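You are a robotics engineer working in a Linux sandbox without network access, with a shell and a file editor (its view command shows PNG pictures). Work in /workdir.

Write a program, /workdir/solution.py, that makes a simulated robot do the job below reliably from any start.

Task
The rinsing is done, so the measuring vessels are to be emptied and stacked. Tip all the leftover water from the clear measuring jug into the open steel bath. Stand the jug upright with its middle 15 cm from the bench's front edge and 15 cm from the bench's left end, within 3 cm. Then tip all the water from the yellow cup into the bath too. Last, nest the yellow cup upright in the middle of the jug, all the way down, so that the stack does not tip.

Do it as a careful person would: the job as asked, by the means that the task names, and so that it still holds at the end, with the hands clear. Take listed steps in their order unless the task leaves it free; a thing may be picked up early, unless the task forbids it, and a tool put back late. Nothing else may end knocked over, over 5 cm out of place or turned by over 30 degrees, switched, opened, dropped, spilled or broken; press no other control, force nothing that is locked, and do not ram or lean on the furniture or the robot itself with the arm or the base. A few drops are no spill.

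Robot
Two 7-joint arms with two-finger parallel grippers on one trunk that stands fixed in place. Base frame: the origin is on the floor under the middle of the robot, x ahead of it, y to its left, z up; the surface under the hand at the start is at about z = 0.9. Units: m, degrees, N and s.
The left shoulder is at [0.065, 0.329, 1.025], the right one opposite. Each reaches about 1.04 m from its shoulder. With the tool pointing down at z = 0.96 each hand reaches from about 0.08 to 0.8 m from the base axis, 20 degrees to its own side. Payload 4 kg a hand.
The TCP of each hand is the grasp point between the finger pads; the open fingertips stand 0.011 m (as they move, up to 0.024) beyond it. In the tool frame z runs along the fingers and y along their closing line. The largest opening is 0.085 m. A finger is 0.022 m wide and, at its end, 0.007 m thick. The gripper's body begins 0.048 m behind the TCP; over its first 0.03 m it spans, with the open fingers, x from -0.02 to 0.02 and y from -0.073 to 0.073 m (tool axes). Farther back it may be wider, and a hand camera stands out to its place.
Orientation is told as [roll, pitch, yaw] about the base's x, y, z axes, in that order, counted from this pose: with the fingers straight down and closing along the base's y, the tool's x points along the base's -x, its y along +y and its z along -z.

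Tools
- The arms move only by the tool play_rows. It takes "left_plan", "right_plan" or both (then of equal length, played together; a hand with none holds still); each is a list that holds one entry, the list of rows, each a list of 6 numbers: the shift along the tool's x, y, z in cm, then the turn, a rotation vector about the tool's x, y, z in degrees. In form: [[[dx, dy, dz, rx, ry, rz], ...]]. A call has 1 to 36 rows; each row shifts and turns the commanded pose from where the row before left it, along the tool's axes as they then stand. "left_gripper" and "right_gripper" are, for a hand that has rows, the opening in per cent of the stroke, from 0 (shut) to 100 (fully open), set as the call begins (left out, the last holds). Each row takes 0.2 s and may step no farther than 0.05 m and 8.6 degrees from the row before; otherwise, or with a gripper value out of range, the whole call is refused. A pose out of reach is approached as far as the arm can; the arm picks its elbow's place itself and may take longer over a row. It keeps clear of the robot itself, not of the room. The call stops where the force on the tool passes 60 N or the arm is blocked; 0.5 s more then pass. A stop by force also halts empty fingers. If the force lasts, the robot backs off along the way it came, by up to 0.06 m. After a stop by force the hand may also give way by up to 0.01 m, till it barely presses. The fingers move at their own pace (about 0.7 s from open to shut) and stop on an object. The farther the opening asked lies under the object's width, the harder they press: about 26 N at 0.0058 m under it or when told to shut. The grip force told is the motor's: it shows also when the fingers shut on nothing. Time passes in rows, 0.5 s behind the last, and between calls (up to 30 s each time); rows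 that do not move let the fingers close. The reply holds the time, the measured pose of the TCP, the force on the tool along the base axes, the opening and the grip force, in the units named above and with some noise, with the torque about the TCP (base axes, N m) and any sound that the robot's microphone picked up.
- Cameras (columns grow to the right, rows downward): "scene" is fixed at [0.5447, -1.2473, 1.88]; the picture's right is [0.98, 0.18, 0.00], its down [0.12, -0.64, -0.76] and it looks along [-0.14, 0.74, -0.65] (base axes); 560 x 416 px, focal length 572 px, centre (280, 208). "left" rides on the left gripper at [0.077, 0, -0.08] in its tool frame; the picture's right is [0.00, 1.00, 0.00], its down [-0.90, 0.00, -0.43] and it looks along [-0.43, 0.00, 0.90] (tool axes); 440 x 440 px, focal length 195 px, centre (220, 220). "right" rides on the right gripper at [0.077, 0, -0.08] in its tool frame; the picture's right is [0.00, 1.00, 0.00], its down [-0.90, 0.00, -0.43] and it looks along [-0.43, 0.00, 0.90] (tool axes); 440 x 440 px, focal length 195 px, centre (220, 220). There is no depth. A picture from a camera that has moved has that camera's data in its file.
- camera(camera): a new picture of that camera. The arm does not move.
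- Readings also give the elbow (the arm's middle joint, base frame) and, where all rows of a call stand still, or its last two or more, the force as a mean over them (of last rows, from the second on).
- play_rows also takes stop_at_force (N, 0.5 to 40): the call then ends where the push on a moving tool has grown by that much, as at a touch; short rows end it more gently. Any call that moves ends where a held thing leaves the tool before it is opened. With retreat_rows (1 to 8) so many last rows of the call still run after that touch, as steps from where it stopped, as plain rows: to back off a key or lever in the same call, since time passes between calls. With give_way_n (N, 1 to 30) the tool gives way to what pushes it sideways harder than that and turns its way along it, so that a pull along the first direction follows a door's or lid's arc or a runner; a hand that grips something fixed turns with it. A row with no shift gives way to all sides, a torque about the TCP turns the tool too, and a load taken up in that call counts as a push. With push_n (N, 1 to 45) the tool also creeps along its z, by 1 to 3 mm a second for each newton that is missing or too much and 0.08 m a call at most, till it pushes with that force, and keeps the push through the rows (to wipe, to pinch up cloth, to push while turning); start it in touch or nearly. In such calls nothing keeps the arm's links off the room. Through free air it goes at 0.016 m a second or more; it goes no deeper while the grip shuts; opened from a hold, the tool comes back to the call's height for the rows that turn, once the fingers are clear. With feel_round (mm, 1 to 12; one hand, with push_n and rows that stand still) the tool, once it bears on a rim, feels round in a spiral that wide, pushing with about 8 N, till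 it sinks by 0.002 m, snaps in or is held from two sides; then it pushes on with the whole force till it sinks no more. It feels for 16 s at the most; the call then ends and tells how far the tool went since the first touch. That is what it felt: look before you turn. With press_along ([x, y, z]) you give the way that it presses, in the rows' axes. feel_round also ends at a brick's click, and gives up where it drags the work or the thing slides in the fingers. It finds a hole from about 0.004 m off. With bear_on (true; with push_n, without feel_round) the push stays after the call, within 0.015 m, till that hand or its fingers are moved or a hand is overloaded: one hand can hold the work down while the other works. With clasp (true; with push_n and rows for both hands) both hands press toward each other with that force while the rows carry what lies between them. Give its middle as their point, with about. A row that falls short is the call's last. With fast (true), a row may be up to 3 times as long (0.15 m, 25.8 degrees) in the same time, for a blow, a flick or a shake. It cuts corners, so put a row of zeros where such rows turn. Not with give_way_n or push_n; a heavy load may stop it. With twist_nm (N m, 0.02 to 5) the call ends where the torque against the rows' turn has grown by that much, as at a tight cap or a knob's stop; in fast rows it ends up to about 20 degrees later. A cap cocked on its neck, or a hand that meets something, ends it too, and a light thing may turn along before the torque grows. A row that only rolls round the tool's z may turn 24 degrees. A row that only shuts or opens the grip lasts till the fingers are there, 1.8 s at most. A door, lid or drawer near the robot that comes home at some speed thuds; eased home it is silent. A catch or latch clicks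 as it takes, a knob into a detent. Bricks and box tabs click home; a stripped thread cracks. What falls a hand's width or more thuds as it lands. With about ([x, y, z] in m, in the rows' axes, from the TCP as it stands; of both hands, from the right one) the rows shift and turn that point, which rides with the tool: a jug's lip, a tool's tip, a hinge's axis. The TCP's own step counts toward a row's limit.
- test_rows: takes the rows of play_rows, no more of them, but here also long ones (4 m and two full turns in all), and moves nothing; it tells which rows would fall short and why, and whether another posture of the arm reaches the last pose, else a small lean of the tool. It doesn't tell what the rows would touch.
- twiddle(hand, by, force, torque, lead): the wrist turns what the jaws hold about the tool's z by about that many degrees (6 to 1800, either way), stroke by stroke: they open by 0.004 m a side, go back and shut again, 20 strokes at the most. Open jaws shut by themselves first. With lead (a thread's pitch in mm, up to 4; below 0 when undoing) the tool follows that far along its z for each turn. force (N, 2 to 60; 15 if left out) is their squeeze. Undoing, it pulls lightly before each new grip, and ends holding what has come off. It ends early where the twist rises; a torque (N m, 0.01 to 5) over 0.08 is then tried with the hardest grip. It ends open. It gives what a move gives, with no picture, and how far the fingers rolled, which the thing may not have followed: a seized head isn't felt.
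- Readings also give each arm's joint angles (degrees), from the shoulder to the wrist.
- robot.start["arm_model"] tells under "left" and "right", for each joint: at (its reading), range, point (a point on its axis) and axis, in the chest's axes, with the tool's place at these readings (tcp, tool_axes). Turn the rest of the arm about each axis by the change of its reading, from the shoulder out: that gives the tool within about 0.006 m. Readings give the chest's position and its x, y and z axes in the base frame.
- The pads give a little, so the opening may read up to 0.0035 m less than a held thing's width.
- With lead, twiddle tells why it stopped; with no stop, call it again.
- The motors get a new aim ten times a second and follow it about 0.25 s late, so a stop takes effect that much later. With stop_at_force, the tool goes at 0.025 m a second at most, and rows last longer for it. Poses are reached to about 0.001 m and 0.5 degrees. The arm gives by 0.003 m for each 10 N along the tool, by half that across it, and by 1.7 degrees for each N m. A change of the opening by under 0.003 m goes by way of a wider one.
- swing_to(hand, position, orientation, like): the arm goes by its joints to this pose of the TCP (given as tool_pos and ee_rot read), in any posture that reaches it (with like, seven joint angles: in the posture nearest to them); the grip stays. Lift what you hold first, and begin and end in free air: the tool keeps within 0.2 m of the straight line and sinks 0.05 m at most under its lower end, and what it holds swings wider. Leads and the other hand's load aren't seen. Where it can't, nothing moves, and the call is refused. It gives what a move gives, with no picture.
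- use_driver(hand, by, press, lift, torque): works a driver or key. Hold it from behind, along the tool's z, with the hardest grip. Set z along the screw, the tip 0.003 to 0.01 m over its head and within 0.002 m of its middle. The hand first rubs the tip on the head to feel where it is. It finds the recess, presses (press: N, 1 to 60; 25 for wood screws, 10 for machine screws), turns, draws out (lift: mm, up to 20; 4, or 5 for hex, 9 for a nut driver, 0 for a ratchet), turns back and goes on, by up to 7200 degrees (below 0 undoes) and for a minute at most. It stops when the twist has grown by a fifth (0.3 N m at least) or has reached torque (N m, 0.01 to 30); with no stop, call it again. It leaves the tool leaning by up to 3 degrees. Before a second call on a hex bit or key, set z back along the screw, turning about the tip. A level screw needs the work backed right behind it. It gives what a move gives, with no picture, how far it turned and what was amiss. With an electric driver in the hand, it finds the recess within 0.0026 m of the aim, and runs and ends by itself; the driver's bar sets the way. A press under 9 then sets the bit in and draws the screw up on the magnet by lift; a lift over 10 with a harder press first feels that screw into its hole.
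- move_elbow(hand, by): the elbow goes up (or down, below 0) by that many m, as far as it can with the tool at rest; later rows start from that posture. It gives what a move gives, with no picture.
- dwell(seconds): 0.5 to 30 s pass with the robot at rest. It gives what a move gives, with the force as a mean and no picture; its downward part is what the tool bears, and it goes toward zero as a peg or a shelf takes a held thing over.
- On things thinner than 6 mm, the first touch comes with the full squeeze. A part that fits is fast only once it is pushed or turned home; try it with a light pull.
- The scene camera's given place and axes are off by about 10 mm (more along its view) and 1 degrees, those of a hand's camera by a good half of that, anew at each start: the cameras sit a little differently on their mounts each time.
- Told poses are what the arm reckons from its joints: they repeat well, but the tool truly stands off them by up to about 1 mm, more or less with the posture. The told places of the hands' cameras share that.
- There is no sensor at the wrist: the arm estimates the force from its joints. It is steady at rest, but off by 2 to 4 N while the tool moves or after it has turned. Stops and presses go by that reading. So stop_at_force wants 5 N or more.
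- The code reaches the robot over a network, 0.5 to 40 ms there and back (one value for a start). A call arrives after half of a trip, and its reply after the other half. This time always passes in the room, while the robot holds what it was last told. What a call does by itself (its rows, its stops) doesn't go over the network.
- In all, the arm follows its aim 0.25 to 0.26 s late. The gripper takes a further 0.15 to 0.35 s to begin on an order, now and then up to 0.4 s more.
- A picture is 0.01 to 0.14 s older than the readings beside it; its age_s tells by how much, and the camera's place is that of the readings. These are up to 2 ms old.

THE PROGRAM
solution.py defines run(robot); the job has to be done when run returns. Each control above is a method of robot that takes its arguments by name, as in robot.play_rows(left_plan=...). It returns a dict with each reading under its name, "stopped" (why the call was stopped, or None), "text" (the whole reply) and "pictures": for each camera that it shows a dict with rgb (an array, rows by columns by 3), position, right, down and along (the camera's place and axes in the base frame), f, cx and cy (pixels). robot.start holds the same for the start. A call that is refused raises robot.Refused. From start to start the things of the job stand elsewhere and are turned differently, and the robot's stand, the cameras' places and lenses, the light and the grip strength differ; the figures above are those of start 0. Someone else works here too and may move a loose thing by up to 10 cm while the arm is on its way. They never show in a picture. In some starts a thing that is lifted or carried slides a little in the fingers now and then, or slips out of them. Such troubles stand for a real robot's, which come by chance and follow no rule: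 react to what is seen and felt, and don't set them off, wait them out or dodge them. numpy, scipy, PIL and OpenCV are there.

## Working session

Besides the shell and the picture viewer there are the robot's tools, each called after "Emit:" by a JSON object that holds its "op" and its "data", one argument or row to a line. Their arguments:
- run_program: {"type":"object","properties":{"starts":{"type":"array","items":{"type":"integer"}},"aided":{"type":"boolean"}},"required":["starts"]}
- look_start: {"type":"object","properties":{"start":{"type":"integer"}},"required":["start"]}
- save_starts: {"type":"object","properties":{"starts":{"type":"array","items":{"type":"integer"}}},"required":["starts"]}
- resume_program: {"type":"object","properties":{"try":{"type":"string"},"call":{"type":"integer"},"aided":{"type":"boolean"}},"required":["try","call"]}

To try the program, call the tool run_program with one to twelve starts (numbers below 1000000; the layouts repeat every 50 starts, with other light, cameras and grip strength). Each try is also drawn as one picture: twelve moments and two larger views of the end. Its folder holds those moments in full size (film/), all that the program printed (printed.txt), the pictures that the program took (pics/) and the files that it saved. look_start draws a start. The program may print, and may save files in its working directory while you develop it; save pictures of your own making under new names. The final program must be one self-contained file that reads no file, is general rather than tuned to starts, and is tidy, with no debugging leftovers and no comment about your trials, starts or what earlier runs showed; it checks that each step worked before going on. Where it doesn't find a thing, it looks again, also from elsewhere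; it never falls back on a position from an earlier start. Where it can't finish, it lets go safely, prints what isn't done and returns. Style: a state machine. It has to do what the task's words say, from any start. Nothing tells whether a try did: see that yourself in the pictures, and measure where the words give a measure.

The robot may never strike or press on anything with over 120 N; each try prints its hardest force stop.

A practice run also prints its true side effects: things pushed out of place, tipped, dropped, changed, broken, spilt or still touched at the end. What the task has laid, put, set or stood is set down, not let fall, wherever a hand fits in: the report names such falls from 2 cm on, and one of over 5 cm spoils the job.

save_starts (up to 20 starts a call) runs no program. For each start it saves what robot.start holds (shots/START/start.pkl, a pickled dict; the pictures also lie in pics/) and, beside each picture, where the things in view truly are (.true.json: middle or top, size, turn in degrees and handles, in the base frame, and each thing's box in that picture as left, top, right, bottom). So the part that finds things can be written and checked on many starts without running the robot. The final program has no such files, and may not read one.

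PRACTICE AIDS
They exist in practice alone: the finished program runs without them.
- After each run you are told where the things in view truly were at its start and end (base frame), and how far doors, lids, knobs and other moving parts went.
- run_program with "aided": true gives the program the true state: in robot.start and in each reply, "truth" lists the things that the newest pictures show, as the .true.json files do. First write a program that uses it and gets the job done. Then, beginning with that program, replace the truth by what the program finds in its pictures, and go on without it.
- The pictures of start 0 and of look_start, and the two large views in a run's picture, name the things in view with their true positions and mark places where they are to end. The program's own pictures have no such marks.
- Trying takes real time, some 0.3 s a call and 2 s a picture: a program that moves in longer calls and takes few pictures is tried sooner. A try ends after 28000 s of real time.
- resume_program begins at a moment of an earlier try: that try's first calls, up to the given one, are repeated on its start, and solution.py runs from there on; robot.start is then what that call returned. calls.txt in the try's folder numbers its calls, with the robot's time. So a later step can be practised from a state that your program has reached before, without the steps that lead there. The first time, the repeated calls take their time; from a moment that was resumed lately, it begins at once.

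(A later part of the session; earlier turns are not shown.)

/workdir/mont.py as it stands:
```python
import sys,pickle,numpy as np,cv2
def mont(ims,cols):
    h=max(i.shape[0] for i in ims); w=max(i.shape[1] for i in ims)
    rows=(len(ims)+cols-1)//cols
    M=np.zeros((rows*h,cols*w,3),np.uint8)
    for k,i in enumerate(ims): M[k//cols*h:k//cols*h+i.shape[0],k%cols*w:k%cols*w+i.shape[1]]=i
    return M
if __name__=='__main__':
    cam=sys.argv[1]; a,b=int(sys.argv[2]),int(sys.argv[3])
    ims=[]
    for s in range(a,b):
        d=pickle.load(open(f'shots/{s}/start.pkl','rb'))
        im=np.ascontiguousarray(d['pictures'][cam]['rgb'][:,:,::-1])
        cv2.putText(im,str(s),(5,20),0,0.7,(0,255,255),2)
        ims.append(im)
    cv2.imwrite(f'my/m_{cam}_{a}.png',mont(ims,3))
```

```bash
cd /workdir; cat > tab.py <<'E'
import json,pickle,numpy as np
for s in range(40):
    d=pickle.load(open(f'shots/{s}/start.pkl','rb'))
    T={t['name']:t for t in json.load(open(f'shots/{s}/pics/000_scene.true.json'))['things']}
    j,b,c=T['measuring jug'],T['ultrasonic bath'],T['plastic cup']
    l=T.get('tester lid')
    ang=np.degrees(np.arctan2(-l['axis'][0],l['axis'][1])) if l else np.nan
    print(s,'J',j['centre'],j['size'],j['yaw'],'h',j['handles'][0],'| B',b['centre'][:2],b['size'],b['yaw'],'| C',c['centre'],c['size'],'| bench %.0f'%ang, l and l['pivot'], [k for k in T if k not in('measuring jug','ultrasonic bath','plastic cup','tester lid','ultrasonic bath timer knob')])
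for s in range(40):
    d=pickle.load(open(f'shots/{s}/start.pkl','rb'))
    print(s,d['left_tool_pos'],d['left_ee_rot'],d['right_tool_pos'],d['right_ee_rot'],d['chest position'],d['pictures']['scene']['position'],d['pictures']['scene']['f'],d['pictures']['left']['f'],d['pictures']['right']['f'])
E
python3 tab.py; python3 mont.py right 0 9; python3 mont.py left 0 9
```

```text
0 J [0.407, -0.342, 0.972] [0.173, 0.12, 0.145] -90.0 h [0.407, -0.422, 0.98] | B [0.586, -0.287] [0.27, 0.176, 0.18] 83.0 | C [0.273, -0.591, 0.95] [0.074, 0.072, 0.1] | bench -0 [0.565, -0.75, 0.998] []
1 J [0.415, 0.048, 0.972] [0.173, 0.12, 0.145] -45.0 h [0.472, -0.009, 0.98] | B [0.792, 0.167] [0.27, 0.176, 0.18] -157.0 | C [0.631, -0.03, 0.95] [0.074, 0.072, 0.1] | bench nan None ['ultrasonic bath power button', 'sealant tin']
2 J [0.406, 0.011, 0.972] [0.173, 0.12, 0.145] -45.0 h [0.463, -0.046, 0.98] | B [0.871, 0.101] [0.27, 0.176, 0.18] 149.0 | C [0.807, -0.409, 0.95] [0.074, 0.072, 0.1] | bench nan None ['sealant tin']
3 J [0.457, -0.006, 0.972] [0.173, 0.12, 0.145] -45.0 h [0.514, -0.063, 0.98] | B [0.821, 0.114] [0.27, 0.176, 0.18] 52.0 | C [0.747, -0.37, 0.95] [0.074, 0.072, 0.1] | bench nan None ['sealant tin']
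4 J [0.518, -0.126, 0.972] [0.173, 0.12, 0.145] -45.0 h [0.575, -0.183, 0.98] | B [0.684, 0.21] [0.27, 0.176, 0.18] -60.0 | C [0.677, -0.086, 0.95] [0.074, 0.072, 0.1] | bench 45 [0.93, -0.131, 0.998] ['sealant tin', 'green test button', 'ultrasonic bath power button']
5 J [0.472, 0.085, 0.972] [0.173, 0.12, 0.145] -45.0 h [0.529, 0.028, 0.98] | B [0.932, 0.219] [0.27, 0.176, 0.18] -129.0 | C [0.625, -0.175, 0.95] [0.074, 0.072, 0.1] | bench nan None ['sealant tin']
6 J [0.426, 0.113, 0.972] [0.173, 0.12, 0.145] -45.0 h [0.483, 0.056, 0.98] | B [0.925, 0.167] [0.27, 0.176, 0.18] -74.0 | C [0.66, -0.08, 0.95] [0.074, 0.072, 0.1] | bench nan None []
7 J [0.41, 0.156, 0.972] [0.173, 0.12, 0.145] -45.0 h [0.467, 0.099, 0.98] | B [0.679, 0.2] [0.27, 0.176, 0.18] 139.0 | C [0.757, -0.268, 0.95] [0.074, 0.072, 0.1] | bench nan None ['sealant tin']
8 J [0.531, 0.05, 0.972] [0.173, 0.12, 0.145] -45.0 h [0.588, -0.006, 0.98] | B [0.679, 0.294] [0.27, 0.176, 0.18] 137.0 | C [0.759, -0.262, 0.95] [0.074, 0.072, 0.1] | bench nan None ['sealant tin']
9 J [0.356, 0.115, 0.972] [0.173, 0.12, 0.145] -45.0 h [0.413, 0.058, 0.98] | B [0.739, 0.148] [0.27, 0.176, 0.18] -129.0 | C [0.719, -0.269, 0.95] [0.074, 0.072, 0.1] | bench nan None ['sealant tin']
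10 J [0.608, 0.214, 0.972] [0.173, 0.12, 0.145] -45.0 h [0.665, 0.157, 0.98] | B [0.953, 0.104] [0.27, 0.176, 0.18] 155.0 | C [0.711, -0.17, 0.95] [0.074, 0.072, 0.1] | bench nan None []
11 J [0.493, 0.077, 0.972] [0.173, 0.12, 0.145] -45.0 h [0.55, 0.02, 0.98] | B [0.897, 0.164] [0.27, 0.176, 0.18] 32.0 | C [0.74, -0.273, 0.95] [0.074, 0.072, 0.1] | bench nan None []
12 J [0.516, 0.033, 0.972] [0.173, 0.12, 0.145] -45.0 h [0.573, -0.024, 0.98] | B [0.772, 0.166] [0.27, 0.176, 0.18] 38.0 | C [0.688, -0.175, 0.95] [0.074, 0.072, 0.1] | bench 45 [0.93, -0.06, 0.998] ['sealant tin', 'green test button']
13 J [0.486, 0.137, 0.972] [0.173, 0.12, 0.145] -45.0 h [0.543, 0.081, 0.98] | B [0.822, 0.173] [0.27, 0.176, 0.18] 33.0 | C [0.581, -0.082, 0.95] [0.074, 0.072, 0.1] | bench nan None ['sealant tin']
14 J [0.503, 0.092, 0.972] [0.173, 0.12, 0.145] -45.0 h [0.56, 0.035, 0.98] | B [0.78, 0.179] [0.27, 0.176, 0.18] -55.0 | C [0.67, 0.009, 0.95] [0.074, 0.072, 0.1] | bench 45 [0.965, -0.095, 0.998] ['sealant tin']
15 J [0.425, 0.011, 0.972] [0.173, 0.12, 0.145] -45.0 h [0.482, -0.046, 0.98] | B [0.903, 0.213] [0.27, 0.176, 0.18] -136.0 | C [0.619, -0.186, 0.95] [0.074, 0.072, 0.1] | bench nan None ['sealant tin']
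16 J [0.744, 0.132, 0.972] [0.173, 0.12, 0.145] -45.0 h [0.801, 0.076, 0.98] | B [0.635, 0.307] [0.27, 0.176, 0.18] -132.0 | C [0.658, -0.167, 0.95] [0.074, 0.072, 0.1] | bench nan None ['ultrasonic bath power button']
17 J [0.422, 0.06, 0.972] [0.173, 0.12, 0.145] -45.0 h [0.479, 0.004, 0.98] | B [0.661, 0.163] [0.27, 0.176, 0.18] 130.0 | C [0.808, -0.351, 0.95] [0.074, 0.072, 0.1] | bench 45 [0.93, -0.131, 0.998] ['sealant tin', 'green test button']
18 J [0.552, 0.14, 0.972] [0.173, 0.12, 0.145] -45.0 h [0.609, 0.083, 0.98] | B [0.88, 0.176] [0.27, 0.176, 0.18] -97.0 | C [0.638, -0.151, 0.95] [0.074, 0.072, 0.1] | bench nan None ['sealant tin']
19 J [0.527, 0.131, 0.972] [0.173, 0.12, 0.145] -45.0 h [0.583, 0.074, 0.98] | B [0.773, 0.153] [0.27, 0.176, 0.18] -49.0 | C [0.583, -0.187, 0.95] [0.074, 0.072, 0.1] | bench nan None ['sealant tin']
20 J [0.651, -0.063, 0.972] [0.173, 0.12, 0.145] -45.0 h [0.708, -0.12, 0.98] | B [0.669, 0.32] [0.27, 0.176, 0.18] 146.0 | C [0.78, 0.006, 0.95] [0.074, 0.072, 0.1] | bench 45 [0.965, -0.095, 0.998] ['sealant tin']
21 J [0.524, 0.066, 0.972] [0.173, 0.12, 0.145] -45.0 h [0.581, 0.009, 0.98] | B [0.859, 0.208] [0.27, 0.176, 0.18] -128.0 | C [0.554, -0.156, 0.95] [0.074, 0.072, 0.1] | bench nan None ['sealant tin', 'ultrasonic bath power button']
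22 J [0.449, 0.13, 0.972] [0.173, 0.12, 0.145] -45.0 h [0.506, 0.073, 0.98] | B [0.597, 0.299] [0.27, 0.176, 0.18] 138.0 | C [0.738, -0.264, 0.95] [0.074, 0.072, 0.1] | bench 45 [0.894, -0.095, 0.998] ['green test button', 'sealant tin', 'tester power switch']
23 J [0.476, 0.099, 0.972] [0.173, 0.12, 0.145] -45.0 h [0.533, 0.042, 0.98] | B [0.699, 0.142] [0.27, 0.176, 0.18] -32.0 | C [0.602, -0.206, 0.95] [0.074, 0.072, 0.1] | bench nan None ['sealant tin']
24 J [0.558, -0.011, 0.972] [0.173, 0.12, 0.145] -45.0 h [0.615, -0.068, 0.98] | B [0.918, 0.192] [0.27, 0.176, 0.18] -83.0 | C [0.699, -0.25, 0.95] [0.074, 0.072, 0.1] | bench nan None ['sealant tin']
25 J [0.544, -0.07, 0.972] [0.173, 0.12, 0.145] -45.0 h [0.601, -0.127, 0.98] | B [0.869, 0.133] [0.27, 0.176, 0.18] 27.0 | C [0.665, -0.203, 0.95] [0.074, 0.072, 0.1] | bench nan None []
26 J [0.522, 0.145, 0.972] [0.173, 0.12, 0.145] -90.0 h [0.522, 0.065, 0.98] | B [0.699, -0.068] [0.27, 0.176, 0.18] 11.0 | C [0.441, -0.219, 0.95] [0.074, 0.072, 0.1] | bench -0 [0.665, -0.35, 0.998] ['green test button', 'tester power switch', 'drive motor']
27 J [0.465, 0.229, 0.972] [0.173, 0.12, 0.145] -45.0 h [0.522, 0.173, 0.98] | B [0.788, 0.217] [0.27, 0.176, 0.18] 115.0 | C [0.633, -0.046, 0.95] [0.074, 0.072, 0.1] | bench nan None ['sealant tin']
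28 J [0.652, -0.16, 0.972] [0.173, 0.12, 0.145] -45.0 h [0.709, -0.216, 0.98] | B [0.761, 0.09] [0.27, 0.176, 0.18] 119.0 | C [0.851, -0.433, 0.95] [0.074, 0.072, 0.1] | bench nan None ['sealant tin']
29 J [0.565, -0.055, 0.972] [0.173, 0.12, 0.145] -45.0 h [0.622, -0.112, 0.98] | B [0.884, 0.156] [0.27, 0.176, 0.18] -104.0 | C [0.712, -0.023, 0.95] [0.074, 0.072, 0.1] | bench nan None ['sealant tin']
30 J [0.579, -0.012, 0.972] [0.173, 0.12, 0.145] -45.0 h [0.636, -0.069, 0.98] | B [0.868, 0.168] [0.27, 0.176, 0.18] -60.0 | C [0.805, -0.38, 0.95] [0.074, 0.072, 0.1] | bench nan None ['sealant tin']
31 J [0.559, -0.061, 0.972] [0.173, 0.12, 0.145] -45.0 h [0.616, -0.118, 0.98] | B [0.563, 0.249] [0.27, 0.176, 0.18] -43.0 | C [0.79, -0.353, 0.95] [0.074, 0.072, 0.1] | bench nan None ['sealant tin']
32 J [0.518, -0.053, 0.972] [0.173, 0.12, 0.145] -45.0 h [0.575, -0.11, 0.98] | B [0.964, 0.22] [0.27, 0.176, 0.18] 135.0 | C [0.751, -0.296, 0.95] [0.074, 0.072, 0.1] | bench nan None []
33 J [0.532, 0.311, 0.972] [0.173, 0.12, 0.145] 0.0 h [0.612, 0.311, 0.98] | B [0.274, 0.597] [0.27, 0.176, 0.18] 167.0 | C [0.596, 0.521, 0.95] [0.074, 0.072, 0.1] | bench 90 [0.8, 0.565, 0.998] ['left fitting bench drawer']
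34 J [0.605, -0.199, 0.972] [0.173, 0.12, 0.145] -45.0 h [0.662, -0.256, 0.98] | B [0.684, 0.22] [0.27, 0.176, 0.18] -46.0 | C [0.865, -0.391, 0.95] [0.074, 0.072, 0.1] | bench nan None ['sealant tin', 'ultrasonic bath power button']
35 J [0.527, 0.052, 0.972] [0.173, 0.12, 0.145] -45.0 h [0.583, -0.005, 0.98] | B [0.763, 0.164] [0.27, 0.176, 0.18] -167.0 | C [0.723, -0.31, 0.95] [0.074, 0.072, 0.1] | bench 45 [0.894, -0.095, 0.998] ['sealant tin', 'green test button', 'tester power switch']
36 J [0.455, 0.227, 0.972] [0.173, 0.12, 0.145] -45.0 h [0.512, 0.17, 0.98] | B [0.721, 0.259] [0.27, 0.176, 0.18] -43.0 | C [0.679, -0.122, 0.95] [0.074, 0.072, 0.1] | bench nan None ['sealant tin']
37 J [0.373, -0.123, 0.972] [0.173, 0.12, 0.145] -90.0 h [0.373, -0.203, 0.98] | B [0.658, -0.403] [0.27, 0.176, 0.18] 116.0 | C [0.307, -0.733, 0.95] [0.074, 0.072, 0.1] | bench -0 [0.565, -0.7, 0.998] ['left fitting bench drawer']
38 J [0.511, 0.063, 0.972] [0.173, 0.12, 0.145] -45.0 h [0.568, 0.006, 0.98] | B [0.704, 0.184] [0.27, 0.176, 0.18] 144.0 | C [0.742, -0.326, 0.95] [0.074, 0.072, 0.1] | bench nan None ['sealant tin']
39 J [0.411, 0.089, 0.972] [0.173, 0.12, 0.145] -45.0 h [0.468, 0.033, 0.98] | B [0.795, 0.101] [0.27, 0.176, 0.18] -158.0 | C [0.599, -0.146, 0.95] [0.074, 0.072, 0.1] | bench nan None ['sealant tin']
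0 [0.3734, 0.3349, 1.1291] [-0.1, -0.1, -0.1] [0.374, -0.3351, 1.1292] [0.0, -0.1, 0.1] [-0.0, -0.0001, 1.0248] [ 0.5447 -1.2473  1.88  ] 571.5 194.7 194.7
1 [0.3734, 0.3354, 1.1288] [0.1, 0.0, 0.0] [0.3738, -0.3353, 1.1292] [0.0, 0.0, -0.1] [0.0001, -0.0, 1.0248] [ 1.1381 -0.2346  1.7078] 466.5 194.7 194.7
2 [0.3736, 0.3351, 1.1288] [-0.2, 0.0, 0.0] [0.3736, -0.3352, 1.1304] [0.2, -0.1, 0.0] [0.0001, -0.0, 1.025] [ 1.1169 -0.9892  1.8948] 550.1 194.7 194.7
3 [0.3735, 0.3349, 1.1292] [-0.1, 0.0, 0.0] [0.3736, -0.3353, 1.1288] [0.1, 0.0, -0.1] [-0.0001, -0.0001, 1.0248] [ 0.675  -0.7468  2.1793] 571.5 194.7 194.7
4 [0.3738, 0.3357, 1.1292] [0.0, -0.1, 0.0] [0.4995, -0.336, 1.1298] [-0.1, -0.1, -0.1] [0.0002, -0.0, 1.0246] [ 0.7323 -0.5248  1.728 ] 571.5 194.7 194.7
5 [0.3742, 0.3355, 1.1295] [0.0, -0.1, 0.0] [0.3736, -0.3352, 1.1293] [0.0, 0.0, 0.0] [-0.0, 0.0001, 1.025] [ 0.5365 -0.679   2.1676] 571.5 194.7 194.7
6 [0.3743, 0.3345, 1.1295] [0.0, -0.1, -0.2] [0.3737, -0.3352, 1.1287] [0.0, 0.0, 0.0] [-0.0001, 0.0002, 1.025] [ 0.8075 -0.6444  1.6571] 496.8 194.7 194.7
7 [0.374, 0.3356, 1.129] [0.0, -0.1, 0.1] [0.3739, -0.3356, 1.129] [0.0, 0.0, 0.0] [-0.0001, -0.0001, 1.0248] [ 0.7412 -0.5599  1.8202] 385.4 194.7 194.7
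8 [0.3738, 0.3353, 1.1297] [0.3, 0.0, 0.0] [0.3737, -0.3355, 1.129] [0.1, 0.0, 0.0] [-0.0, 0.0001, 1.0247] [ 1.1195 -0.5651  2.1351] 571.5 194.7 194.7
9 [0.3735, 0.3348, 1.1291] [0.0, 0.0, -0.1] [0.3732, -0.3355, 1.1294] [0.0, 0.0, 0.0] [0.0, -0.0001, 1.0248] [ 0.2379 -0.7258  2.1368] 571.5 194.7 194.7
10 [0.3733, 0.3355, 1.1299] [0.0, 0.0, 0.1] [0.4989, -0.3353, 1.1295] [0.0, 0.0, 0.0] [0.0, 0.0001, 1.0248] [ 0.9957 -0.5324  1.6587] 460.3 194.7 194.7
11 [0.3739, 0.3352, 1.1291] [-0.1, -0.1, 0.0] [0.374, -0.3348, 1.1296] [0.0, -0.1, 0.1] [-0.0, -0.0, 1.0248] [ 0.4139 -0.5911  1.7448] 472.5 194.7 194.7
12 [0.374, 0.3353, 1.129] [0.0, 0.0, 0.0] [0.4988, -0.3359, 1.1299] [0.0, -0.1, -0.1] [0.0002, 0.0001, 1.0248] [ 0.988  -0.5799  2.0857] 571.5 194.7 194.7
13 [0.3734, 0.3353, 1.129] [0.0, 0.0, 0.0] [0.3739, -0.3349, 1.1288] [-0.3, -0.2, 0.2] [-0.0001, 0.0, 1.0249] [ 1.0326 -0.0349  1.8879] 474.9 194.7 194.7
14 [0.3739, 0.3343, 1.13] [-0.1, -0.1, -0.1] [0.4992, -0.3354, 1.1293] [0.0, -0.1, 0.0] [0.0, 0.0001, 1.0248] [ 0.8641 -0.4965  1.7119] 535.6 194.7 194.7
15 [0.3735, 0.3352, 1.1293] [0.0, 0.0, 0.0] [0.374, -0.3355, 1.1287] [0.3, 0.1, 0.0] [-0.0, 0.0, 1.0246] [ 0.3473 -0.4589  1.8537] 540.9 194.7 194.7
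16 [0.374, 0.336, 1.1287] [0.2, 0.0, 0.0] [0.3736, -0.3356, 1.1293] [0.0, 0.0, 0.0] [-0.0002, 0.0001, 1.0247] [ 1.0245 -0.1386  1.8572] 493.0 194.7 194.7
17 [0.3735, 0.3351, 1.1287] [-0.1, 0.0, 0.0] [0.499, -0.3354, 1.1296] [0.0, -0.1, 0.0] [0.0, -0.0, 1.0247] [ 1.2669 -0.1056  1.7863] 471.1 194.7 194.7
18 [0.3736, 0.3357, 1.1291] [0.0, 0.0, 0.1] [0.374, -0.3356, 1.1292] [0.0, -0.1, -0.1] [0.0001, 0.0002, 1.0247] [ 0.689  -0.4891  1.8479] 501.8 194.7 194.7
19 [0.3733, 0.335, 1.129] [0.0, 0.0, 0.0] [0.3742, -0.3359, 1.1289] [-0.1, -0.1, -0.1] [-0.0001, 0.0, 1.025] [ 0.8554 -0.459   1.7276] 474.1 194.7 194.7
20 [0.3734, 0.3352, 1.1291] [-0.1, 0.0, -0.1] [0.4991, -0.3356, 1.1295] [0.0, -0.1, 0.0] [0.0002, 0.0, 1.0247] [ 1.031  -0.0477  1.8841] 489.7 194.7 194.7
21 [0.3736, 0.3354, 1.1291] [0.0, 0.0, 0.0] [0.3733, -0.3364, 1.1293] [0.0, 0.1, -0.2] [-0.0, 0.0, 1.0248] [ 0.4023 -0.5401  1.7889] 568.9 194.7 194.7
22 [0.3742, 0.3353, 1.129] [0.0, -0.1, 0.0] [0.499, -0.3352, 1.1294] [0.0, 0.0, 0.0] [0.0, 0.0, 1.0247] [ 0.4418 -0.7527  2.1195] 571.5 194.7 194.7
23 [0.3739, 0.3351, 1.1289] [0.1, 0.0, 0.0] [0.3744, -0.3355, 1.1295] [0.0, -0.1, -0.1] [-0.0001, -0.0001, 1.0247] [ 0.9477 -0.4007  1.6907] 451.6 194.7 194.7
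24 [0.3737, 0.3349, 1.1293] [0.1, 0.0, 0.0] [0.3738, -0.3355, 1.129] [0.0, 0.0, -0.1] [-0.0002, -0.0001, 1.0249] [ 0.6073 -0.6941  1.6458] 478.8 194.7 194.7
25 [0.3735, 0.3353, 1.1292] [0.0, 0.0, 0.0] [0.3737, -0.3353, 1.129] [0.0, 0.0, 0.0] [-0.0001, -0.0, 1.0247] [ 0.6362 -0.5299  1.8055] 570.2 194.7 194.7
26 [0.3738, 0.3356, 1.1291] [0.0, -0.1, 0.1] [0.3737, -0.3356, 1.1294] [0.0, 0.0, 0.0] [0.0001, 0.0, 1.0247] [ 0.8029 -0.4147  1.8226] 547.6 194.7 194.7
27 [0.374, 0.3353, 1.1298] [0.0, -0.1, 0.0] [0.3737, -0.3354, 1.1292] [0.0, 0.0, 0.0] [0.0001, 0.0001, 1.0248] [ 1.0726 -0.0154  1.8488] 461.9 194.7 194.7
28 [0.3742, 0.3354, 1.1294] [0.0, 0.0, 0.0] [0.3738, -0.3355, 1.1294] [0.0, -0.1, 0.0] [0.0001, -0.0, 1.0247] [ 0.8726 -0.7944  1.7071] 425.1 194.7 194.7
29 [0.3737, 0.3355, 1.1298] [0.0, -0.1, 0.0] [0.3739, -0.3353, 1.1294] [0.0, -0.1, 0.0] [0.0001, -0.0001, 1.0248] [ 1.1032 -0.4589  1.6409] 446.6 194.7 194.7
30 [0.3744, 0.335, 1.1291] [0.1, -0.2, 0.0] [0.374, -0.3353, 1.1292] [0.0, -0.1, -0.1] [0.0002, 0.0001, 1.0248] [ 0.8891 -0.997   1.9351] 571.5 194.7 194.7
31 [0.3735, 0.3352, 1.1296] [0.0, 0.0, 0.0] [0.374, -0.3353, 1.1295] [0.0, -0.1, 0.1] [0.0001, 0.0001, 1.0247] [ 0.4923 -0.7117  1.8173] 499.9 194.7 194.7
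32 [0.3734, 0.3355, 1.1294] [0.1, 0.0, 0.0] [0.3741, -0.3354, 1.1294] [0.1, -0.1, 0.0] [0.0, -0.0001, 1.0248] [ 1.1531 -0.8095  1.8931] 571.5 194.7 194.7
33 [0.3739, 0.3353, 1.1298] [0.0, -0.1, 0.0] [0.3736, -0.3351, 1.1299] [0.3, -0.2, 0.0] [0.0001, 0.0001, 1.0248] [1.0539 0.2286 1.9365] 487.3 194.7 194.7
34 [0.3737, 0.3354, 1.1292] [0.0, 0.0, 0.0] [0.3735, -0.3351, 1.1293] [0.0, 0.0, 0.1] [-0.0, -0.0001, 1.0248] [ 0.7524 -0.5853  1.9151] 388.5 194.7 194.7
35 [0.3734, 0.3353, 1.1295] [0.0, 0.0, 0.0] [0.499, -0.3351, 1.1293] [0.0, 0.0, 0.0] [-0.0, -0.0001, 1.0248] [ 1.0391 -0.6132  1.5999] 431.5 194.7 194.7
36 [0.3739, 0.3352, 1.1294] [0.0, -0.1, 0.0] [0.3733, -0.3357, 1.1293] [0.0, 0.0, 0.0] [-0.0002, 0.0, 1.0249] [ 0.9883 -0.0547  1.8663] 475.2 194.7 194.7
37 [0.3741, 0.3345, 1.1299] [-0.2, -0.1, -0.1] [0.374, -0.3352, 1.1292] [0.0, -0.1, 0.1] [-0.0001, 0.0, 1.0247] [-0.2062 -0.4921  1.9332] 449.6 194.7 194.7
38 [0.3739, 0.3355, 1.1291] [0.0, -0.1, 0.1] [0.374, -0.3354, 1.1294] [0.1, -0.1, -0.1] [0.0001, -0.0001, 1.0248] [ 1.1061 -0.3892  1.7497] 412.7 194.7 194.7
39 [0.3736, 0.3355, 1.1284] [0.1, 0.1, 0.0] [0.3741, -0.3362, 1.1294] [0.1, -0.1, -0.2] [-0.0, 0.0001, 1.0249] [ 0.1685 -0.3827  1.808 ] 550.7 194.7 194.7
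```

View /workdir/my/m_left_0.png

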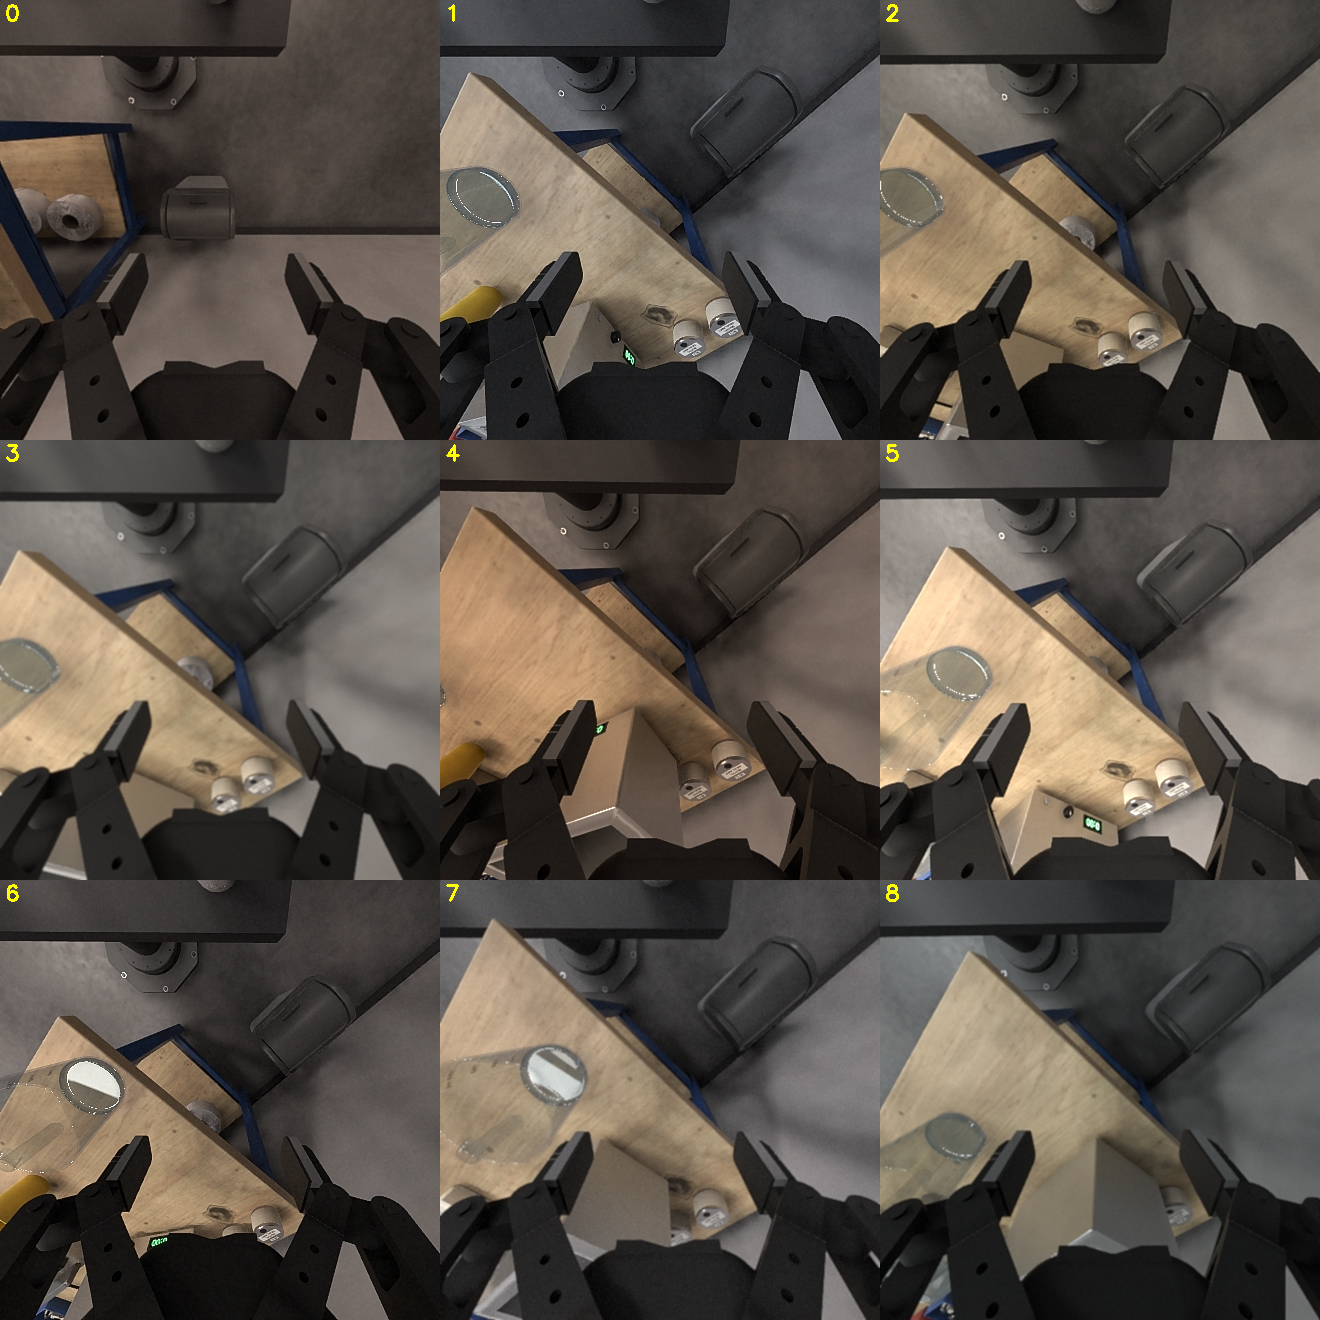

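```bash
cd /workdir; python3 - <<'E'
import pickle,cv2,numpy as np,json
from mont import mont
ims=[]
for s in (26,33,37):
    d=pickle.load(open(f'shots/{s}/start.pkl','rb'))
    for cam in ('scene','left','right'):
        im=np.ascontiguousarray(d['pictures'][cam]['rgb'][:,:,::-1])
        cv2.putText(im,str(s),(5,20),0,0.7,(0,255,255),2); ims.append(im)
cv2.imwrite('my/odd.png',mont(ims,3))
ims=[]
for s in (4,9,11,15,21,37,39,14):
    d=pickle.load(open(f'shots/{s}/start.pkl','rb'))
    T={t['name']:t for t in json.load(open(f'shots/{s}/pics/000_scene.true.json'))['things']}
    b=T['measuring jug']['box']; cx,cy=(b[0]+b[2])//2,(b[1]+b[3])//2; r=max(b[2]-b[0],b[3]-b[1])//2+8
    im=d['pictures']['scene']['rgb'][max(0,cy-r):cy+r,max(0,cx-r):cx+r,::-1]
    ims.append(cv2.resize(im,(420,420),interpolation=cv2.INTER_CUBIC))
cv2.imwrite('my/jugs.png',mont(ims,4))
E
python3 -c "
import json
for s in (4,22,26,33):
  for t in json.load(open(f'/workdir/shots/{s}/pics/000_scene.true.json'))['things']: print(s,t)
"
```

```text
4 {'name': 'measuring jug', 'centre': [0.518, -0.126, 0.972], 'size': [0.173, 0.12, 0.145], 'yaw': -45.0, 'tilt': 0, 'foot_top_z': [0.9, 1.045], 'handles': [[0.575, -0.183, 0.98]], 'box': [236, 247, 320, 383]}
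4 {'name': 'ultrasonic bath', 'centre': [0.684, 0.21, 0.99], 'size': [0.27, 0.176, 0.18], 'yaw': -60.0, 'tilt': 0, 'foot_top_z': [0.9, 1.08], 'box': [389, 112, 551, 296]}
4 {'name': 'plastic cup', 'centre': [0.677, -0.086, 0.95], 'size': [0.074, 0.072, 0.1], 'yaw': -173.0, 'tilt': 0, 'foot_top_z': [0.9, 1.0], 'box': [366, 311, 420, 382]}
4 {'name': 'ultrasonic bath timer knob', 'centre': [0.617, 0.132, 0.932], 'handles': [[0.616, 0.132, 0.932]], 'moves': 'turns', 'axis': [0.87, 0.5, 0.0], 'pivot': [0.624, 0.137, 0.932], 'now': 0.0, 'shut_open': [0.0, 270.0], 'box': [395, 234, 406, 248]}
4 {'name': 'sealant tin', 'centre': [0.666, 0.479, 0.925], 'size': [0.07, 0.07, 0.05], 'yaw': -45.0, 'tilt': 0, 'foot_top_z': [0.9, 0.95]}
4 {'name': 'tester lid', 'centre': [0.819, -0.15, 0.995], 'handles': [[0.795, -0.173, 1.03]], 'moves': 'turns', 'axis': [-0.71, 0.71, 0.0], 'pivot': [0.93, -0.131, 0.998], 'now': -0.0, 'shut_open': [0.0, 100.0], 'box': [404, 334, 554, 416]}
4 {'name': 'green test button', 'centre': [0.872, -0.281, 0.959], 'handles': [[0.872, -0.281, 0.963]], 'moves': 'slides', 'axis': [0.0, 0.0, -1.0], 'now': -0.0, 'shut_open': [0.0, 0.004]}
4 {'name': 'sealant tin', 'centre': [0.737, 0.409, 0.925], 'size': [0.07, 0.07, 0.05], 'yaw': -45.0, 'tilt': 0, 'foot_top_z': [0.9, 0.95], 'box': [517, 151, 527, 169]}
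4 {'name': 'ultrasonic bath power button', 'centre': [0.652, 0.083, 0.926], 'handles': [[0.651, 0.082, 0.926]], 'moves': 'slides', 'axis': [0.87, 0.5, 0.0], 'now': -0.0, 'shut_open': [0.0, 0.002], 'box': [407, 267, 412, 275]}
22 {'name': 'measuring jug', 'centre': [0.449, 0.13, 0.972], 'size': [0.173, 0.12, 0.145], 'yaw': -45.0, 'tilt': 0, 'foot_top_z': [0.9, 1.045], 'handles': [[0.506, 0.073, 0.98]], 'box': [241, 152, 299, 219]}
22 {'name': 'ultrasonic bath', 'centre': [0.597, 0.299, 0.99], 'size': [0.27, 0.176, 0.18], 'yaw': 138.0, 'tilt': 0, 'foot_top_z': [0.9, 1.08], 'box': [263, 72, 386, 196]}
22 {'name': 'plastic cup', 'centre': [0.738, -0.264, 0.95], 'size': [0.074, 0.072, 0.1], 'yaw': -15.0, 'tilt': 0, 'foot_top_z': [0.9, 1.0], 'box': [396, 307, 434, 354]}
22 {'name': 'tester lid', 'centre': [0.784, -0.114, 0.995], 'handles': [[0.76, -0.138, 1.03]], 'moves': 'turns', 'axis': [-0.71, 0.71, 0.0], 'pivot': [0.894, -0.095, 0.998], 'now': -0.0, 'shut_open': [0.0, 100.0], 'box': [371, 212, 483, 312]}
22 {'name': 'green test button', 'centre': [0.837, -0.245, 0.959], 'handles': [[0.837, -0.245, 0.963]], 'moves': 'slides', 'axis': [0.0, 0.0, -1.0], 'now': -0.0, 'shut_open': [0.0, 0.004], 'box': [450, 314, 462, 326]}
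22 {'name': 'sealant tin', 'centre': [0.762, 0.383, 0.925], 'size': [0.07, 0.07, 0.05], 'yaw': -45.0, 'tilt': 0, 'foot_top_z': [0.9, 0.95], 'box': [382, 115, 389, 139]}
22 {'name': 'tester power switch', 'centre': [0.901, -0.23, 0.974], 'handles': [[0.913, -0.218, 0.976]], 'moves': 'turns', 'axis': [0.0, 0.0, 1.0], 'pivot': [0.888, -0.243, 0.95], 'now': 0.0, 'shut_open': [0.0, 90.0], 'box': [474, 295, 497, 322]}
26 {'name': 'measuring jug', 'centre': [0.522, 0.145, 0.972], 'size': [0.173, 0.12, 0.145], 'yaw': -90.0, 'tilt': 0, 'foot_top_z': [0.9, 1.045], 'handles': [[0.522, 0.065, 0.98]], 'box': [324, 206, 396, 298]}
26 {'name': 'ultrasonic bath', 'centre': [0.699, -0.068, 0.99], 'size': [0.27, 0.176, 0.18], 'yaw': 11.0, 'tilt': 0, 'foot_top_z': [0.9, 1.08], 'box': [269, 291, 491, 416]}
26 {'name': 'plastic cup', 'centre': [0.441, -0.219, 0.95], 'size': [0.074, 0.072, 0.1], 'yaw': 117.0, 'tilt': 0, 'foot_top_z': [0.9, 1.0], 'box': [161, 349, 210, 412]}
26 {'name': 'green test button', 'centre': [0.518, -0.415, 0.959], 'handles': [[0.518, -0.415, 0.963]], 'moves': 'slides', 'axis': [0.0, 0.0, -1.0], 'now': -0.0, 'shut_open': [0.0, 0.004]}
26 {'name': 'tester lid', 'centre': [0.573, -0.285, 0.995], 'handles': [[0.54, -0.285, 1.03]], 'moves': 'turns', 'axis': [0.0, 1.0, 0.0], 'pivot': [0.665, -0.35, 0.998], 'now': -0.0, 'shut_open': [0.0, 100.0], 'box': [208, 385, 274, 416]}
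26 {'name': 'tester power switch', 'centre': [0.575, -0.45, 0.974], 'handles': [[0.591, -0.45, 0.976]], 'moves': 'turns', 'axis': [0.0, 0.0, 1.0], 'pivot': [0.556, -0.45, 0.95], 'now': 0.0, 'shut_open': [0.0, 90.0]}
26 {'name': 'drive motor', 'centre': [0.483, -0.632, 0.919], 'size': [0.146, 0.056, 0.038], 'yaw': -175.0, 'tilt': 0, 'foot_top_z': [0.9, 0.938]}
33 {'name': 'measuring jug', 'centre': [0.532, 0.311, 0.972], 'size': [0.173, 0.12, 0.145], 'yaw': 0.0, 'tilt': 0, 'foot_top_z': [0.9, 1.045], 'handles': [[0.612, 0.311, 0.98]], 'box': [307, 234, 364, 325]}
33 {'name': 'ultrasonic bath', 'centre': [0.274, 0.597, 0.99], 'size': [0.27, 0.176, 0.18], 'yaw': 167.0, 'tilt': 0, 'foot_top_z': [0.9, 1.08], 'box': [400, 127, 502, 266]}
33 {'name': 'plastic cup', 'centre': [0.596, 0.521, 0.95], 'size': [0.074, 0.072, 0.1], 'yaw': 57.0, 'tilt': 0, 'foot_top_z': [0.9, 1.0], 'box': [409, 296, 452, 338]}
33 {'name': 'tester lid', 'centre': [0.735, 0.473, 0.995], 'handles': [[0.735, 0.44, 1.03]], 'moves': 'turns', 'axis': [-1.0, 0.0, 0.0], 'pivot': [0.8, 0.565, 0.998], 'now': -0.0, 'shut_open': [0.0, 100.0], 'box': [382, 326, 469, 416]}
33 {'name': 'left fitting bench drawer', 'centre': [0.611, 0.447, 0.777], 'handles': [[0.611, 0.246, 0.798]], 'moves': 'slides', 'axis': [0.0, -1.0, 0.0], 'now': 0.0, 'shut_open': [0.0, 0.465]}
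```

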